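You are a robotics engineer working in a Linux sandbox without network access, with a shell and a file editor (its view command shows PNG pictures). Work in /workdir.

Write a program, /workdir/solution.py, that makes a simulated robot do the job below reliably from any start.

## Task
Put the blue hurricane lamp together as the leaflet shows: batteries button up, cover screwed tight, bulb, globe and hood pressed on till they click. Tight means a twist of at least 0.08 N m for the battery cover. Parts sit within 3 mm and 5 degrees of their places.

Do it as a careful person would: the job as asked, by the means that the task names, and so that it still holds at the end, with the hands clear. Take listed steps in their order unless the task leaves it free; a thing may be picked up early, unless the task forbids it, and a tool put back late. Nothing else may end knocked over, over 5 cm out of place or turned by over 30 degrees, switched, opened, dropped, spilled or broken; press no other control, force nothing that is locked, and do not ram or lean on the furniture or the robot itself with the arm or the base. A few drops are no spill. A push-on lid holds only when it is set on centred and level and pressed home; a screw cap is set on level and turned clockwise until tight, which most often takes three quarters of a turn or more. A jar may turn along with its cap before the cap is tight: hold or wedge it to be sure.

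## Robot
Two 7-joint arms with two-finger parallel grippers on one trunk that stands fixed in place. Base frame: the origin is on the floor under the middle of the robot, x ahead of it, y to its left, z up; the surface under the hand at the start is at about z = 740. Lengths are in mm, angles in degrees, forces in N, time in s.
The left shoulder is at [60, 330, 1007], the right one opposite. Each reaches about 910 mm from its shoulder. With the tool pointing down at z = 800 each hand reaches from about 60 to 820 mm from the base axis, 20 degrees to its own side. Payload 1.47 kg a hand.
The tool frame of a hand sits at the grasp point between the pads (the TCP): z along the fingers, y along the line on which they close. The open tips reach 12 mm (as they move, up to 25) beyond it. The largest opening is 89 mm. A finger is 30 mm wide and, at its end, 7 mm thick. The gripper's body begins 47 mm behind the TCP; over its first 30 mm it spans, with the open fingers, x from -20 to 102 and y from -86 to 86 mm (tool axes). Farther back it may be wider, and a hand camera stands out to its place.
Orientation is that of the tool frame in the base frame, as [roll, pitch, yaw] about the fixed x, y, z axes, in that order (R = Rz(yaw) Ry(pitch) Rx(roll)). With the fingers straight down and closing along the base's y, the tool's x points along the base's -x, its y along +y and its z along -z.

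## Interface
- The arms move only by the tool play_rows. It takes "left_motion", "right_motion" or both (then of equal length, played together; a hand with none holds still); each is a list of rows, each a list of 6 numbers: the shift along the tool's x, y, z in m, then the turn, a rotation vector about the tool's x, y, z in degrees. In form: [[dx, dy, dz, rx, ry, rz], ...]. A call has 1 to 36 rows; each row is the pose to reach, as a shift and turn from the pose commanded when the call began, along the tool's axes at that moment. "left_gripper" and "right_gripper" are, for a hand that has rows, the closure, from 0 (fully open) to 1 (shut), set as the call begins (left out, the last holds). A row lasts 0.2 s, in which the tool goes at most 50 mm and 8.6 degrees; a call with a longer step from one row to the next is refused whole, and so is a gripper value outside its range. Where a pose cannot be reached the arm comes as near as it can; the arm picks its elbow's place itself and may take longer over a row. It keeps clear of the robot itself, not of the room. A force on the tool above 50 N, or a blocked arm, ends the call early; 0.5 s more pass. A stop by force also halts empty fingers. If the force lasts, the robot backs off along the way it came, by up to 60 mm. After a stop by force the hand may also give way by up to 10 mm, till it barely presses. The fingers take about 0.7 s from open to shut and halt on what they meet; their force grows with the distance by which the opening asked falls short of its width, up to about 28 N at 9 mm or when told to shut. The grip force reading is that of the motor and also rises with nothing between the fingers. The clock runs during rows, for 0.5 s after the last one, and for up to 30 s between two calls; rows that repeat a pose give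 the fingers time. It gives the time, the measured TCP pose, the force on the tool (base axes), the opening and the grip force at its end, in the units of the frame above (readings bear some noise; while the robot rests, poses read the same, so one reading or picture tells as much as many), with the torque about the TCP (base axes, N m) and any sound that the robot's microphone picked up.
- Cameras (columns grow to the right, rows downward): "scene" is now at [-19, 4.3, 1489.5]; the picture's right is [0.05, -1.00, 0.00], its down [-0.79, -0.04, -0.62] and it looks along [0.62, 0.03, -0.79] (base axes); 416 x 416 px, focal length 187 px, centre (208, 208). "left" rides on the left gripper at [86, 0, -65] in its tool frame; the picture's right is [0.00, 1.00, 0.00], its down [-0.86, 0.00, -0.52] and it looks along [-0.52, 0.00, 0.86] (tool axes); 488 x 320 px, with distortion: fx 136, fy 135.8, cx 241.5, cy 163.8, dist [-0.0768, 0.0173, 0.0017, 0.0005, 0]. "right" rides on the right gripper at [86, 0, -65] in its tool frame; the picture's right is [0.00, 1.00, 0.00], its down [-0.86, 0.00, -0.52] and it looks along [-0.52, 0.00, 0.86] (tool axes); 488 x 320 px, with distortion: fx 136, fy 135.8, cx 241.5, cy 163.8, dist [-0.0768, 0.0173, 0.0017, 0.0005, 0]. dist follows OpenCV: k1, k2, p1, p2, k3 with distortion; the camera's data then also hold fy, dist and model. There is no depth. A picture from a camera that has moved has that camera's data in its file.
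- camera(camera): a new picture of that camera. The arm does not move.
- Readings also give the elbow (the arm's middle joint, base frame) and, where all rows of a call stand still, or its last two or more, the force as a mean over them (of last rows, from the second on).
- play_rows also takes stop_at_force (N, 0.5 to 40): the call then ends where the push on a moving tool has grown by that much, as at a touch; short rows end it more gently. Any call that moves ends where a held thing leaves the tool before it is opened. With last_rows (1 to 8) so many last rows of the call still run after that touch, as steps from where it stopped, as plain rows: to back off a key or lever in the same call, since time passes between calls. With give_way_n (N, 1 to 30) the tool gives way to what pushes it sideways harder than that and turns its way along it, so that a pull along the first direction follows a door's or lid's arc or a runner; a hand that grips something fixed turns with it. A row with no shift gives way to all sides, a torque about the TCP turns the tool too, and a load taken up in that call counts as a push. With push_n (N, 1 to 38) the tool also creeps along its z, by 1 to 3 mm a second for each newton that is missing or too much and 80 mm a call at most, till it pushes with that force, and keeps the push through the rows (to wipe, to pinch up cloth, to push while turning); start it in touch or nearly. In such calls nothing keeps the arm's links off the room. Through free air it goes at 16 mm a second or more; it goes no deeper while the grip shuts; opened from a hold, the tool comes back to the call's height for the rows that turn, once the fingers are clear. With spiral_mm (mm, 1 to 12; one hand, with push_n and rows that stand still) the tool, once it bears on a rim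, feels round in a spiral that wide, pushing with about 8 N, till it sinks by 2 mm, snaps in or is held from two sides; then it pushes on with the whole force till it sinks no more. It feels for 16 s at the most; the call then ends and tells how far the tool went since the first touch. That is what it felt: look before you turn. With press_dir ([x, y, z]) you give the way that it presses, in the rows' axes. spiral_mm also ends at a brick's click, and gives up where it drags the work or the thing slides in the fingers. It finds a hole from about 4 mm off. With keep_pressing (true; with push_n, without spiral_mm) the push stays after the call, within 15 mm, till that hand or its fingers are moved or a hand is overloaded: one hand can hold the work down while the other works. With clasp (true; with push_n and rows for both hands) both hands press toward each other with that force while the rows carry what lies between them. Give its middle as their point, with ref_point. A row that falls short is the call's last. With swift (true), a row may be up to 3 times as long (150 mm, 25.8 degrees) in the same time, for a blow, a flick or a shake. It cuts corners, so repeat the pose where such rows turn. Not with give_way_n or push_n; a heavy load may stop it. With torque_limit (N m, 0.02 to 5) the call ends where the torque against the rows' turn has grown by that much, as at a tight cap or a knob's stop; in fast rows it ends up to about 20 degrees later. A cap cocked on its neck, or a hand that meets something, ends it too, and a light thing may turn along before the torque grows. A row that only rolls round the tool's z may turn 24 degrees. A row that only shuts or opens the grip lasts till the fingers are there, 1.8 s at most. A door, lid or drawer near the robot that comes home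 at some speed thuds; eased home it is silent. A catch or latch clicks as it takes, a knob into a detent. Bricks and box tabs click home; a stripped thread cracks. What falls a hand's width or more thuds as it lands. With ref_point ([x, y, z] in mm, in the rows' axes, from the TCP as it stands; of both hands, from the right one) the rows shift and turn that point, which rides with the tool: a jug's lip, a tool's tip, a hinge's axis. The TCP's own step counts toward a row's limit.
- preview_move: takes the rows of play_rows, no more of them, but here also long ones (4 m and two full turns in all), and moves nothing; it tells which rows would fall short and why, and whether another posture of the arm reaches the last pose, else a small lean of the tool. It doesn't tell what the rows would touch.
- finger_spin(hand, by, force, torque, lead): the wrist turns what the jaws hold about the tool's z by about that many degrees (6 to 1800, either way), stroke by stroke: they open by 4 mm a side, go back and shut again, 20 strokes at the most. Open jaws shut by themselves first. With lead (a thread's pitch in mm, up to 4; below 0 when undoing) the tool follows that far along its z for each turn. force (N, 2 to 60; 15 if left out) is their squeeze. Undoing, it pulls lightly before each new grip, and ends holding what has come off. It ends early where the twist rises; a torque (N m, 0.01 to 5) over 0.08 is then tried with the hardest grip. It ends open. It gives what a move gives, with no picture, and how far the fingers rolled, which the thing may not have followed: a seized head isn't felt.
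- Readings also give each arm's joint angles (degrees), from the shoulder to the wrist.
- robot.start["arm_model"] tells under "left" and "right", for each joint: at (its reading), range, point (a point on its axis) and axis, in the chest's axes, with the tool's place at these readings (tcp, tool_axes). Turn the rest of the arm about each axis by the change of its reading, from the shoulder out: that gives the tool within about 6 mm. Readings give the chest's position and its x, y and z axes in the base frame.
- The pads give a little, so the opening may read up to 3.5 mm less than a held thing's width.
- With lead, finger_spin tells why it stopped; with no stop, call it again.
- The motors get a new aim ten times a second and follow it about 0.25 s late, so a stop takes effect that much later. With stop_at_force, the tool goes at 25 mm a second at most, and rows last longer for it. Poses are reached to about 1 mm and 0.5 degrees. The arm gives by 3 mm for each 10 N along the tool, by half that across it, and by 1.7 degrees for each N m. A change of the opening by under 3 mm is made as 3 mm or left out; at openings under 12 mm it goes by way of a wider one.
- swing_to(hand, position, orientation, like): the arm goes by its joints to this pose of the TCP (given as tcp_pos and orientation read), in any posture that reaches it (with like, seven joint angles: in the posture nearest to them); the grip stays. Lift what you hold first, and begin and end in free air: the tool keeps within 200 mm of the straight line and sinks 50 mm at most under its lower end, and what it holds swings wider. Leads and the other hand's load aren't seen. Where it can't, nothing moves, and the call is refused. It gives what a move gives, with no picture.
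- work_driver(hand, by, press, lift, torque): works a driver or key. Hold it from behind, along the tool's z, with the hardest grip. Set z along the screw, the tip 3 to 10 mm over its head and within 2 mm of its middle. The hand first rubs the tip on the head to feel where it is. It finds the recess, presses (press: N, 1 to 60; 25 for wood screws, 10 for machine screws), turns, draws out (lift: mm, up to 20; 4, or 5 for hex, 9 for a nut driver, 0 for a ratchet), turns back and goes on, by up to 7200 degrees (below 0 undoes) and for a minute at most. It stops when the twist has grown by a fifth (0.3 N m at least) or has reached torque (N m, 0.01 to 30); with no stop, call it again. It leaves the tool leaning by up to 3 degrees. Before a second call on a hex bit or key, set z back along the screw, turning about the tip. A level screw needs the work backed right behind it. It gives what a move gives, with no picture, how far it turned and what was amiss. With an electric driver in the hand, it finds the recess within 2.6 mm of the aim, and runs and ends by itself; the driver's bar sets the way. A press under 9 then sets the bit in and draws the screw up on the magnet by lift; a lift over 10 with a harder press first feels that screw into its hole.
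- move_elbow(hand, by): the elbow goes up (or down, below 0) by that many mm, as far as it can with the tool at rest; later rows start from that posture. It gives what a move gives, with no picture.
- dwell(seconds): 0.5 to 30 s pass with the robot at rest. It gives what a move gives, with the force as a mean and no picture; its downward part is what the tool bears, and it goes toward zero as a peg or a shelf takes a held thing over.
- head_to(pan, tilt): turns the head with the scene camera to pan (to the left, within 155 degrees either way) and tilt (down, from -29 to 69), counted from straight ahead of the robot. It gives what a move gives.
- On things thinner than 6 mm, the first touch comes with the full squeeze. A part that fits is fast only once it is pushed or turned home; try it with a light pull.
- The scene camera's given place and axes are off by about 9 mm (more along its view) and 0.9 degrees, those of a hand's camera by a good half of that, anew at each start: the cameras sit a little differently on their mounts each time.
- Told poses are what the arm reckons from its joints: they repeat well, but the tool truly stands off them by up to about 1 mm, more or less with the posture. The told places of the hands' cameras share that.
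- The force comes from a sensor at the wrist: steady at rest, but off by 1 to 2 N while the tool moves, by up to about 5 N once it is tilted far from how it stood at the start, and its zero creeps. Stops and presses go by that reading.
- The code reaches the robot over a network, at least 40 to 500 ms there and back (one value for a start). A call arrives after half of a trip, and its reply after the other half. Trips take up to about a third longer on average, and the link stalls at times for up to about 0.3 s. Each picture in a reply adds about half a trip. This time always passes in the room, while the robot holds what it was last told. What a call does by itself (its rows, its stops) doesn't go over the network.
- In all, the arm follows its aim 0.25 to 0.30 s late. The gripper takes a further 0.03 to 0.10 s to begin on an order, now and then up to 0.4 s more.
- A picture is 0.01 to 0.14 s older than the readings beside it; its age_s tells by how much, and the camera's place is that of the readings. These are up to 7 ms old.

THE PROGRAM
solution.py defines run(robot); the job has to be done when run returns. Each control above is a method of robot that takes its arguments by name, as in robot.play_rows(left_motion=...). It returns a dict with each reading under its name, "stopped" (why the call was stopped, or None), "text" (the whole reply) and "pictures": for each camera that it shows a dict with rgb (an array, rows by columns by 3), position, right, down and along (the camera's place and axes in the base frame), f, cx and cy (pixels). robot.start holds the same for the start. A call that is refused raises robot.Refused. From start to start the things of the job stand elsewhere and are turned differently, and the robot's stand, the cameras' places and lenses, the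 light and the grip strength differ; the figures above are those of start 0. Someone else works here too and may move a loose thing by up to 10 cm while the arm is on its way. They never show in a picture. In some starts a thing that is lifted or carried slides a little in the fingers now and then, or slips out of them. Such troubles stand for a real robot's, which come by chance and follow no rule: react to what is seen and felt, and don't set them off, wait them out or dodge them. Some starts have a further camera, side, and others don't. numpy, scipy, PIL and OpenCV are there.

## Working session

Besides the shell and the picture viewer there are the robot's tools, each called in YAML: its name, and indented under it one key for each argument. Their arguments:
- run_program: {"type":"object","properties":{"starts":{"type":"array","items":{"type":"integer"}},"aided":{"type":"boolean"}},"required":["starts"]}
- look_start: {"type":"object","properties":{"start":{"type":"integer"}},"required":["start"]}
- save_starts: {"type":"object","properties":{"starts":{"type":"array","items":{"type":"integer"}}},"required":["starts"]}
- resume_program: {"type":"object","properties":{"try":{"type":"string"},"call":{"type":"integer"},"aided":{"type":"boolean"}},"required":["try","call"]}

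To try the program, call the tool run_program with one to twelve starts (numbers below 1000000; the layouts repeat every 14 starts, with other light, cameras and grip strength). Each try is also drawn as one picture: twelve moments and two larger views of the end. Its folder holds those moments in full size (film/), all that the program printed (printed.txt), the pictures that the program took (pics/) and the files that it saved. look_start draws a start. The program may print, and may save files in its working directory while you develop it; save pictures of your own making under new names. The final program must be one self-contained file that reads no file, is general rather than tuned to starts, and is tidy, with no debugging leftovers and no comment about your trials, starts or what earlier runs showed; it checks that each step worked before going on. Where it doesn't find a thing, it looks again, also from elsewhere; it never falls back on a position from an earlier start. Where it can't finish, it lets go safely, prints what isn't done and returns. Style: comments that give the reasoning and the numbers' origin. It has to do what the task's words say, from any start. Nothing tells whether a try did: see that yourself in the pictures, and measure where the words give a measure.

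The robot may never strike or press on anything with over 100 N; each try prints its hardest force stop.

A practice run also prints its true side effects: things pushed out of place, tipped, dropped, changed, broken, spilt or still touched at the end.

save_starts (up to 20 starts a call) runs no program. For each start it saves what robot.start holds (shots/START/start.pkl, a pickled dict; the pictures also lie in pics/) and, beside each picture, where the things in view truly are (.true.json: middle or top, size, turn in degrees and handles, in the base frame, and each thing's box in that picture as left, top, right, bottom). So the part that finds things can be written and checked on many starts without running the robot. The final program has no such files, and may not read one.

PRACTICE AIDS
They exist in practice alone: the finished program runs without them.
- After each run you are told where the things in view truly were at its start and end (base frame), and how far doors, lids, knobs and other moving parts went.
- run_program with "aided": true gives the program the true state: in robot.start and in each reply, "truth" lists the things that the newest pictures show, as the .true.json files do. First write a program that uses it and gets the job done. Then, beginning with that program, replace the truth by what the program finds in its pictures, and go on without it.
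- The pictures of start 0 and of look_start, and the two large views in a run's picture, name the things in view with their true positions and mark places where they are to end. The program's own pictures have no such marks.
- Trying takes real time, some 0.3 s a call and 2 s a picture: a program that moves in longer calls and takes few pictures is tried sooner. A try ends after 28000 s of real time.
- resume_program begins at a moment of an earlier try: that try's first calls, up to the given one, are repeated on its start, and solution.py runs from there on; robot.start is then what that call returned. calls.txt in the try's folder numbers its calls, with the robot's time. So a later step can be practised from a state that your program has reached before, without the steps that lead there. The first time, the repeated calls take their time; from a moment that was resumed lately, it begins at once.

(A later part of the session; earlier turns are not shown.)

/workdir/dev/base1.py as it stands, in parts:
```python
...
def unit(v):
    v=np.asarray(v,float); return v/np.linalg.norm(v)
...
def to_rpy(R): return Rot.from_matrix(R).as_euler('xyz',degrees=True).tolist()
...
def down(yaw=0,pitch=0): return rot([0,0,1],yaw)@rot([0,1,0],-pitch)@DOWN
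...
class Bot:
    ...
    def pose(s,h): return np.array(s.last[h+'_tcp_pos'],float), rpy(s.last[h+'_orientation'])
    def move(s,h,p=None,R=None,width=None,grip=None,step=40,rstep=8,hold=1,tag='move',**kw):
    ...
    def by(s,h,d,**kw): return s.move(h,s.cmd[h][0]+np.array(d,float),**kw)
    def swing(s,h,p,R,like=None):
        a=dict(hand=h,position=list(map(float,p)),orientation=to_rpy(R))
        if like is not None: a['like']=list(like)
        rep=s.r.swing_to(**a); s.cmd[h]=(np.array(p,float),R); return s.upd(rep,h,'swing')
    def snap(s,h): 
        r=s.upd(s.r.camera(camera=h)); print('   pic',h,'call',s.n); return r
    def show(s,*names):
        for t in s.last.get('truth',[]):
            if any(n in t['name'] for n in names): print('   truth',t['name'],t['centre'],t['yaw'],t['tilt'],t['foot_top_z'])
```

```bash
cd /workdir
cat > dev/e6.py <<'E'
def tip(w): return 12+np.sqrt(55**2-(35.5-(88.8-w)/2)**2)-42
def grasp(phi,w,hmin,depth):
    # part frame in tool frame; phi>0: camera on the low (foot) side at insertion
    s,c=np.sin(np.radians(phi)),np.cos(np.radians(phi))
    a=np.array([-s,0,-c]); u=np.array([-c,0,s])*np.sign(phi)   # u: away from the hand
    cs=np.array([[15,0,tip(w)],[-15,0,tip(w)]])
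    o=a*((cs@a).min()-hmin)+u*((cs@u).max()-depth)
    return o,a,u
def run(robot):
    b=Bot(robot); L,Rt='left','right'
    b.move(Rt,width=42,hold=3); b.by(Rt,[0,0,100]); b.swing(Rt,[400,-250,1000],down(0),like=[20,0,0,120,0,60,-150])
    C=np.array([536,66.7,770.])
    for name,org,ax,w,hmin,depth,wopen,seat,phi in [('bulb',[445.8,140.1,750],[-.94,-.34,0],23,14.5,9,45,66-11.5,50),('globe',[592,258.8,769],[-.04,-1,0],58,32,16,80,43,50)]:
        o,a,u=grasp(phi,w,hmin,depth); ax=unit(ax)
        A=np.c_[a,u,np.cross(a,u)]; R=np.c_[ax,-Z,np.cross(ax,-Z)]@A.T; p=np.array(org)-R@o
        print(name,p,to_rpy(R))
        b.swing(L,p+[0,0,130],R,like=[15,10,0,120,0,40,50]); b.move(L,p+[0,0,60],width=wopen); b.snap(L)
        b.move(L,p,step=10,stop_at_force=5); b.move(L,grip=1,hold=4); b.snap(L); b.show(name)
        b.by(L,[0,0,150],step=20); b.snap(L); b.show(name)
        R2=down(-20,phi); p2=C+[0,0,seat]-R2@o
        b.swing(L,p2+[0,0,90],R2,like=[15,10,0,120,0,-10,-150]); b.snap(L); b.show(name)
        b.move(L,p2+[0,0,20],step=10); b.snap(L); b.show(name)
        b.move(L,p2+[0,0,-3],step=1,stop_at_force=3); b.snap(L); b.show(name); print('left to go',b.pose(L)[0]-p2)
        for k in range(9):
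            r=b.by(L,[0,0,-2],step=1,hold=2,tag='press'); print('left to go',b.pose(L)[0]-p2)
            if 'click' in r['text'] or b.last['left_contact_force'][2]>30: print(r['text'][-200:],[k for k in r]); break
        b.snap(L); b.show(name)
        b.move(L,b.pose(L)[0],hold=3); b.move(L,width=wopen,hold=3); b.move(L,b.cmd[L][0]-R2[:,2]*60,step=15); b.by(L,[0,0,100]); b.snap(L); b.show(name)
    g=np.array([671,-108.4,740+24+24.6])
    b.swing(L,[420,400,1000],down(0),like=[0,0,0,120,0,60,-150])
    b.move(Rt,g+[0,0,80],down(-30),width=50); b.move(Rt,g,step=20,stop_at_force=8); b.move(Rt,grip=1,hold=4); b.snap(Rt)
    b.by(Rt,[0,0,200],step=20); p2=C+[0,0,43+85+48.6]
    b.move(Rt,p2+[0,0,30]); b.snap(Rt); b.move(Rt,p2+[0,0,-20],step=2,stop_at_force=3); b.snap(Rt); b.show('hood')
    for k in range(9):
        r=b.by(Rt,[0,0,-2],step=1,hold=2,tag='press'); print('left to go',b.pose(Rt)[0]-p2)
        if 'click' in r['text'] or b.last['right_contact_force'][2]>30: break
    b.move(Rt,b.pose(Rt)[0],hold=3); b.move(Rt,width=50,hold=3); b.by(Rt,[0,0,50]); b.move(Rt,[400,-100,1000]); b.snap(Rt); b.show('lamp')
E
cat dev/base1.py dev/e6.py > solution.py
```

```text
(no output)
```

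resume_program:
  try: "runs/011_start0"
  call: 156
  aided: true

```text
start 0: the program ran to its end; ended at 429 s after 85 calls; force stops 0; side effects: none; picture: runs/012_start0/film.png
truly, at the start (base frame, mm): lamp base middle [535.0, 66.0, 760.0], turned -145.0 degrees; yellow battery middle [353.0, 275.0, 770.0], turned -63.0 degrees; yellow battery middle [627.0, 339.0, 770.0], turned -43.0 degrees; yellow battery middle [489.0, 260.0, 770.0], turned 31.0 degrees; battery cover middle [468.0, -112.0, 773.0], turned -151.0 degrees; lamp bulb middle [423.0, 132.0, 751.0], turned -55.0 degrees; lamp globe middle [590.0, 216.0, 769.0], turned 7.0 degrees; lamp hood middle [671.0, -108.0, 763.0], turned 119.0 degrees; driftwood stick middle [590.0, 505.0, 747.0], turned 1.0 degrees; driftwood stick middle [600.0, 565.0, 747.0], turned -2.0 degrees
truly, at the end (base frame, mm): lamp base middle [536.0, 67.0, 760.0], turned -149.0 degrees; battery cover middle [536.0, 67.0, 803.0], turned -135.0 degrees; lamp bulb middle [536.0, 67.0, 851.0], turned 143.0 degrees; lamp globe middle [536.0, 67.0, 857.0], turned 152.0 degrees; lamp hood middle [536.0, 67.0, 917.0], turned 119.0 degrees; driftwood stick middle [590.0, 505.0, 747.0], turned 1.0 degrees; driftwood stick middle [600.0, 565.0, 747.0], turned -2.0 degrees; driftwood stick middle [620.0, 625.0, 747.0], turned -2.0 degrees; bulb holder middle [680.0, 40.0, 748.0], turned -90.0 degrees
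0.2  4. ]
#73 410.4 press right at [536.5  66.9 950. ] d [-0.2  0.4  3.2] ang 0.1 F [-1.1, -0.4, 5.1] M [-0.07, -0.03, 0.0] w 33.1 g 28.1 j [  57   33  -24   78   13   72 -118] 
left to go [0.5 0.2 3.4]
#74 411.9 press right at [536.9  66.7 950. ] d [0.2 0.2 5.2] ang 0.1 F [-1.9, -0.2, 7.2] M [-0.11, -0.02, -0.02] w 33.1 g 27.8 j [  57   33  -24   78   13   72 -118] 
left to go [0.9 0.  3.4]
#75 413.6 press right at [536.7  67.  949.9] d [0.  0.5 7.1] ang 0.2 F [-2.4, -0.5, 9.7] M [-0.18, 0.03, -0.04] w 33.1 g 27.5 j [  57   33  -24   78   13   72 -118] 
left to go [0.7 0.3 3.3]
#76 415.3 press right at [536.9  67.4 949.6] d [0.2 0.9 8.8] ang 0.4 F [-2.6, -0.1, 11.6] M [-0.2, -0.01, -0.04] w 33.1 g 28.3 j [  57   33  -24   78   13   72 -118] 
left to go [0.9 0.7 3. ]
#77 416.9 press right at [536.9  68.4 949.1] d [ 0.2  1.9 10.3] ang 0.6 F [-2.7, 0.7, 14.1] M [-0.09, 0.0, -0.03] w 33.1 g 28.0 j [  57   32  -24   78   13   71 -118] 
left to go [0.9 1.7 2.5]
#78 418.6 press right at [536.4  69.5 948.3] d [-0.3  3.  11.5] ang 0.7 F [-3.1, 1.3, 15.1] M [-0.1, -0.04, -0.01] w 33.1 g 28.2 j [  57   32  -24   78   13   71 -118] 
left to go [0.4 2.8 1.7]
#79 420.2 press right at [536.8  69.9 948.3] d [ 0.1  3.4 13.5] ang 0.6 F [-4.3, 0.8, 17.0] M [-0.21, 0.06, -0.04] w 33.1 g 27.6 j [  57   33  -24   78   13   72 -118] 
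left to go [0.8 3.2 1.7]
#80 421.8 press right at [536.3  69.6 948.1] d [-0.4  3.1 15.3] ang 0.9 F [-4.4, 1.0, 19.4] M [-0.13, -0.03, -0.03] w 33.1 g 28.1 j [  57   32  -24   79   13   71 -118] 
left to go [0.3 2.9 1.5]
#81 423.5 move right at [535.9  69.1 948. ] d [-0.4 -0.5 -0.1] ang 0.1 F [-0.6, 0.2, -0.1] M [-0.03, -0.03, -0.01] w 33.1 g 28.0 j [  57   33  -23   77   13   72 -117] 
#82 425.3 move right at [535.9  69.2 948. ] d [-0.4 -0.4 -0.1] ang 0.0 F [-0.3, 0.2, 0.4] M [-0.03, -0.01, -0.01] w 49.7 g 0.0 j [  57   33  -23   77   13   72 -117] 
#83 426.7 move right at [536.1  69.2 998. ] d [-0.2 -0.4 -0.1] ang 0.0 F [-0.6, 0.2, 0.4] M [-0.02, -0.06, -0.02] w 49.7 g 0.0 j [  55   32  -23   70   12   80 -116] 
#84 428.9 move right at [ 399.4 -100.6  999.4] d [-0.6 -0.6 -0.6] ang 0.1 F [-0.4, 0.3, 0.3] M [-0.03, -0.02, 0.0] w 49.7 g 0.0 j [  63  -14  -26  125   -7   68 -110] 
   pic right call 85
   truth lamp base [536.0, 67.0, 760.0] -149.0 0 [740.0, 780.0]
   truth lamp bulb [536.0, 67.0, 851.0] 143.0 0 [826.0, 877.0]
   truth lamp globe [536.0, 67.0, 857.0] 152.0 0 [815.0, 900.0]
   truth lamp hood [536.0, 67.0, 917.0] 119.0 0 [893.0, 940.0]
```

```bash
cd /workdir; grep -v "pic " runs/012_start0/printed.txt | sed -e 's/ j \[[^]]*\]//' -e 's/ at \[[^]]*\]//' | cut -c1-210 | head -100
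```

```text
#1 271.7 move right d [0. 0. 0.] ang 0.5 F [-0.6, 0.1, 0.4] M [-0.01, -0.09, -0.01] w 42.1 g 0.0 
#2 273.3 move right d [ 0.1 -0.8  0.9] ang 0.5 F [-0.8, 0.0, 0.4] M [0.01, -0.1, -0.01] w 42.1 g 0.0 
#3 277.1 swing right d [ 0.  -0.6 -0.5] ang 0.2 F [-0.1, 0.3, 0.4] M [-0.04, 0.0, -0.01] w 42.1 g 0.0 
bulb [406.3 125.8 769.7] [180.0, -40.0, 19.88516511385545]
#4 283.5 swing left d [-0.5 -0.2  0.3] ang 0.3 F [-0.7, 0.9, 0.5] M [-0.11, -0.04, -0.1] w 42.1 g 0.1 
#5 285.0 move left d [ 0.4 -0.1 -0.6] ang 0.2 F [-0.5, 0.9, 0.8] M [-0.13, 0.0, -0.1] w 45.3 g 0.0 
#7 288.9 move left d [-0.2 -0.3 -0.1] ang 0.3 F [-0.5, 0.9, 0.7] M [-0.13, -0.01, -0.1] w 45.3 g 0.0 
#8 291.3 move left d [-0.4 -0.2  0.4] ang 0.3 F [-1.4, 1.7, 3.2] M [-0.1, -0.04, -0.11] w 22.8 g 27.8 
   truth lamp bulb [423.0, 133.0, 751.0] -58.0 87 [736.0, 766.0]
   truth bulb holder [680.0, 40.0, 748.0] -90.0 0 [740.0, 756.0]
#10 294.4 move left d [-0.3 -0.   0.1] ang 0.3 F [-0.5, 1.0, 0.6] M [-0.14, -0.02, -0.11] w 22.8 g 27.9 
   truth lamp bulb [424.0, 133.0, 901.0] -58.0 87 [886.0, 916.0]
   truth bulb holder [680.0, 40.0, 748.0] -90.0 0 [740.0, 756.0]
#12 301.1 swing left d [ 0.1 -0.2 -0.2] ang 0.3 F [-0.6, 0.9, 0.4] M [-0.06, -0.01, -0.08] w 22.8 g 28.1 
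   truth lamp bulb [535.0, 69.0, 937.0] 148.0 4 [911.0, 964.0]
   truth bulb holder [680.0, 40.0, 748.0] -90.0 0 [740.0, 756.0]
#14 304.0 move left d [-0.   0.   0.1] ang 0.2 F [-0.7, 1.1, 0.4] M [-0.07, -0.01, -0.09] w 22.8 g 27.9 
   truth lamp bulb [535.0, 69.0, 868.0] 148.0 4 [841.0, 894.0]
   truth bulb holder [680.0, 40.0, 748.0] -90.0 0 [740.0, 756.0]
#16 307.2 move left d [-0.1  0.1 17.2] ang 0.2 F [-0.6, 0.9, 1.3] M [-0.06, -0.02, -0.08] w 22.8 g 28.2 ["stopped in row 9 (left hand): the force on the tool changed by as much as was asked; the commanded pose 
   truth lamp bulb [535.0, 69.0, 862.0] 148.0 4 [835.0, 888.0]
   truth bulb holder [680.0, 40.0, 748.0] -90.0 0 [740.0, 756.0]
left to go [-0.1  0.1 14.2]
#18 309.3 press left d [0.  0.  1.9] ang 0.2 F [-1.9, 1.7, 5.0] M [-0.04, -0.01, -0.08] w 22.8 g 27.7 
left to go [-0.1  0.1 14.1]
#19 310.9 press left d [ 0.5 -0.2  3.8] ang 0.4 F [-2.5, 1.9, 8.3] M [-0.04, -0.05, -0.07] w 22.8 g 27.5 
left to go [ 0.4 -0.1 14. ]
#20 312.6 press left d [ 1.  -0.6  5.4] ang 0.7 F [-1.6, 1.9, 11.5] M [-0.04, -0.13, -0.08] w 22.8 g 27.4 
left to go [ 0.9 -0.5 13.6]
#21 314.2 press left d [ 1.5 -0.8  7.3] ang 0.8 F [-1.7, 1.2, 13.4] M [-0.06, -0.12, -0.09] w 22.8 g 28.3 
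left to go [ 1.4 -0.7 13.5]
#22 315.8 press left d [ 2.  -0.9  9. ] ang 1.1 F [-2.2, 1.9, 16.9] M [-0.04, -0.2, -0.08] w 22.8 g 27.7 
left to go [ 1.9 -0.8 13.2]
#23 317.4 press left d [ 2.3 -1.3 10.7] ang 1.4 F [-3.1, 2.1, 20.1] M [-0.04, -0.26, -0.07] w 22.8 g 28.3 
left to go [ 2.2 -1.2 12.9]
#24 319.1 press left d [ 3.  -2.  12.5] ang 1.7 F [-2.9, 1.5, 23.6] M [-0.07, -0.35, -0.09] w 22.8 g 27.4 
left to go [ 2.9 -1.9 12.7]
#25 320.7 press left d [ 3.1 -2.3 14.3] ang 1.9 F [-4.2, 1.8, 27.5] M [-0.04, -0.38, -0.07] w 22.8 g 27.7 
left to go [ 3.  -2.2 12.5]
#26 322.4 press left d [ 3.7 -2.6 15.9] ang 2.0 F [-3.5, 1.2, 28.6] M [-0.03, -0.38, -0.06] w 22.8 g 28.4 
left to go [ 3.6 -2.5 12.1]
   truth lamp bulb [538.0, 67.0, 861.0] 148.0 5 [835.0, 888.0]
   truth bulb holder [680.0, 40.0, 748.0] -90.0 0 [740.0, 756.0]
#28 324.5 move left d [-0.3 -1.   0. ] ang 0.2 F [-0.6, -1.0, 1.3] M [-0.14, 0.0, -0.11] w 22.8 g 28.2 
#29 326.3 move left d [-0.1  0.   0. ] ang 0.2 F [-0.7, 1.0, 0.5] M [-0.07, -0.02, -0.08] w 45.3 g 0.1 
#30 328.2 move left d [ 0.3  0.1 -0.7] ang 0.3 F [-0.6, 0.9, 0.8] M [-0.05, 0.03, -0.08] w 45.3 g 0.1 
#31 329.9 move left d [ 1.4 -0.3  0. ] ang 0.2 F [-0.5, 1.2, 0.6] M [-0.08, 0.0, -0.1] w 45.3 g 0.1 
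   truth lamp bulb [536.0, 67.0, 851.0] 143.0 0 [826.0, 877.0]
   truth bulb holder [680.0, 40.0, 748.0] -90.0 0 [740.0, 756.0]
globe [589.7 201.7 778.9] [180.0, -40.0, 87.70938995736145]
#33 336.3 swing left d [-0.1 -0.  -0.2] ang 0.3 F [-0.8, 0.9, 0.7] M [-0.18, -0.1, -0.1] w 45.3 g 0.0 
#34 337.7 move left d [-0.   0.6 -0.8] ang 0.2 F [-0.9, 0.9, 0.6] M [-0.17, -0.11, -0.1] w 80.5 g 0.1 
#36 341.6 move left d [-0.2  0.1 -0.3] ang 0.2 F [-0.7, 1.0, 0.7] M [-0.19, -0.09, -0.08] w 80.5 g 0.1 
#37 343.9 move left d [-0.2 -0.  -0.1] ang 0.2 F [-0.6, 1.0, 0.7] M [-0.2, -0.08, -0.07] w 58.0 g 27.3 
   truth lamp globe [590.0, 216.0, 769.0] -7.0 90 [739.0, 799.0]
#39 346.9 move left d [-0.1 -0.3 -0.4] ang 0.2 F [-0.7, 1.0, 0.3] M [-0.2, -0.08, -0.08] w 58.0 g 28.0 
   truth lamp globe [590.0, 215.0, 919.0] -8.0 90 [889.0, 948.0]
#41 354.2 swing left d [-0.3  0.  -0.3] ang 0.1 F [-0.8, 1.2, 0.2] M [-0.08, 0.0, -0.09] w 58.0 g 27.3 
   truth lamp globe [535.0, 68.0, 946.0] 159.0 1 [903.0, 989.0]
#43 357.1 move left d [-0.1  0.4 -0.5] ang 0.1 F [-0.5, 1.1, 0.2] M [-0.07, 0.02, -0.08] w 58.0 g 27.8 
   truth lamp globe [535.0, 69.0, 877.0] 159.0 1 [834.0, 920.0]
#45 361.7 move left d [-0.2  0.3  8.7] ang 0.1 F [-0.7, 1.0, 1.1] M [-0.06, 0.04, -0.09] w 58.0 g 27.4 ["stopped in row 17 (left hand): the force on the tool changed by as much as was asked; the commanded pose 
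   truth lamp globe [535.0, 69.0, 863.0] 159.0 1 [820.0, 906.0]
left to go [-0.2  0.3  5.7]
#47 363.8 press left d [ 0.1 -0.2  1.9] ang 0.1 F [-1.7, 1.3, 5.1] M [0.07, 0.07, -0.06] w 58.0 g 28.2 
left to go [-0.1  0.1  5.6]
#48 365.5 press left d [ 0.3 -0.3  3.8] ang 0.3 F [-3.3, 1.8, 9.6] M [0.2, 0.11, -0.03] w 58.0 g 27.9 
left to go [0.1 0.  5.5]
#49 367.1 press left d [ 0.7 -0.7  5.6] ang 0.3 F [-3.4, 1.9, 11.3] M [0.25, 0.1, -0.03] w 58.0 g 27.7 
left to go [ 0.5 -0.4  5.3]
#50 368.7 press left d [ 1.1 -1.1  7.3] ang 0.4 F [-3.0, 1.0, 14.8] M [0.3, 0.06, -0.04] w 58.0 g 28.0 
left to go [ 0.9 -0.8  5. ]
#51 370.3 press left d [ 2.4 -1.4  8.5] ang 0.5 F [-2.4, 0.4, 16.8] M [0.33, 0.05, -0.06] w 58.0 g 28.1 
left to go [ 2.2 -1.1  4.2]
#52 371.9 press left d [ 3.1 -1.9  9.9] ang 0.6 F [-1.8, 0.6, 18.1] M [0.36, 0.03, -0.09] w 58.0 g 28.4 
left to go [ 2.9 -1.6  3.6]
#53 373.7 press left d [ 4.  -2.3  9.8] ang 0.8 F [3.1, -0.7, 15.2] M [0.05, -0.16, -0.05] w 58.0 g 28.1 
left to go [ 3.8 -2.   1.5]
#54 375.3 press left d [ 4.4 -2.4 11.4] ang 0.9 F [-0.6, 0.5, 21.3] M [0.18, -0.01, -0.04] w 58.0 g 27.8 
left to go [ 4.2 -2.1  1.1]
#55 377.0 press left d [ 4.4 -2.4 13.3] ang 1.1 F [-0.5, 0.9, 23.5] M [0.2, -0.03, -0.08] w 58.0 g 27.4 
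left to go [ 4.2 -2.1  1. ]
   truth lamp globe [539.0, 66.0, 859.0] 158.0 8 [813.0, 906.0]
#57 379.1 move left d [ 0.4 -0.3  0.8] ang 0.2 F [-0.2, 1.1, 3.1] M [-0.11, -0.09, -0.1] w 58.0 g 28.1 
#58 380.9 move left d [ 0.4 -0.4  0. ] ang 0.2 F [-0.8, 1.2, 0.7] M [-0.08, -0.01, -0.09] w 80.0 g 0.1 
#59 382.7 move left d [ 0.4  0.1 -0.1] ang 0.2 F [-0.7, 1.2, 0.6] M [-0.08, -0.02, -0.1] w 80.0 g 0.0 
#60 384.4 move left d [ 0.6 -0.   0.3] ang 0.4 F [-0.7, 1.2, 0.5] M [-0.09, -0.03, -0.1] w 80.0 g 0.1 
   truth lamp globe [540.0, 66.0, 860.0] 158.0 9 [814.0, 907.0]
#62 387.2 swing left d [ 0.1 -0.2  0.4] ang 0.2 F [-0.7, 1.1, 0.5] M [-0.18, -0.11, -0.01] w 80.0 g 0.1 
#63 390.1 move right d [ 0.  -0.9 -0.9] ang 0.2 F [-0.3, -0.1, 0.0] M [0.02, 0.0, -0.01] w 49.9 g 0.2 
#64 394.4 move right d [ 0.  -0.1 -0.3] ang 0.1 F [-0.3, 0.1, 0.1] M [-0.01, -0.01, 0.0] w 49.9 g 0.1 
#65 396.4 move right d [-0.1 -0.1 -0.3] ang 0.1 F [-0.5, -0.1, 0.0] M [-0.02, -0.05, 0.0] w 33.1 g 27.6 
#67 399.9 move right d [ 0.3 -0.4  0.3] ang 0.1 F [-0.4, 0.3, -0.1] M [-0.04, -0.04, -0.01] w 33.1 g 27.6 
#68 402.1 move right d [ 0.3 -0.7  0.7] ang 0.1 F [-0.3, 0.3, -0.5] M [-0.03, -0.01, -0.01] w 33.1 g 27.8 
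#70 406.6 move right d [ 0.7 -0.2 24.2] ang 0.1 F [-0.3, 0.1, 0.7] M [0.0, -0.03, 0.0] w 33.1 g 27.9 ["stopped in row 16 (right hand): the force on the tool changed by as much as was asked; the commanded pose n
   truth lamp hood [536.0, 67.0, 926.0] 119.0 0 [902.0, 949.0]
#72 408.7 press right d [0.3 0.  1.8] ang 0.1 F [-0.6, -0.1, 3.1] M [-0.08, -0.01, 0.0] w 33.1 g 27.6 
left to go [ 1.  -0.2  4. ]
#73 410.4 press right d [-0.2  0.4  3.2] ang 0.1 F [-1.1, -0.4, 5.1] M [-0.07, -0.03, 0.0] w 33.1 g 28.1 
left to go [0.5 0.2 3.4]
```

```bash
cd /workdir && ls && ls dev runs
```

```text
dev
mont.py
pics
runs
shots
solution.py
start0
survey.py
view
dev:
base0.py
base1.py
core0.py
e3.py
e4.py
e5.py
e6.py
explore1.py
explore2.py
geomfit.py
pio.py
rect.py

runs:
002_start1
003_start0
004_start0
006_start0
007_start0
008_start0
009_start0
010_start0
011_start0
012_start0
```

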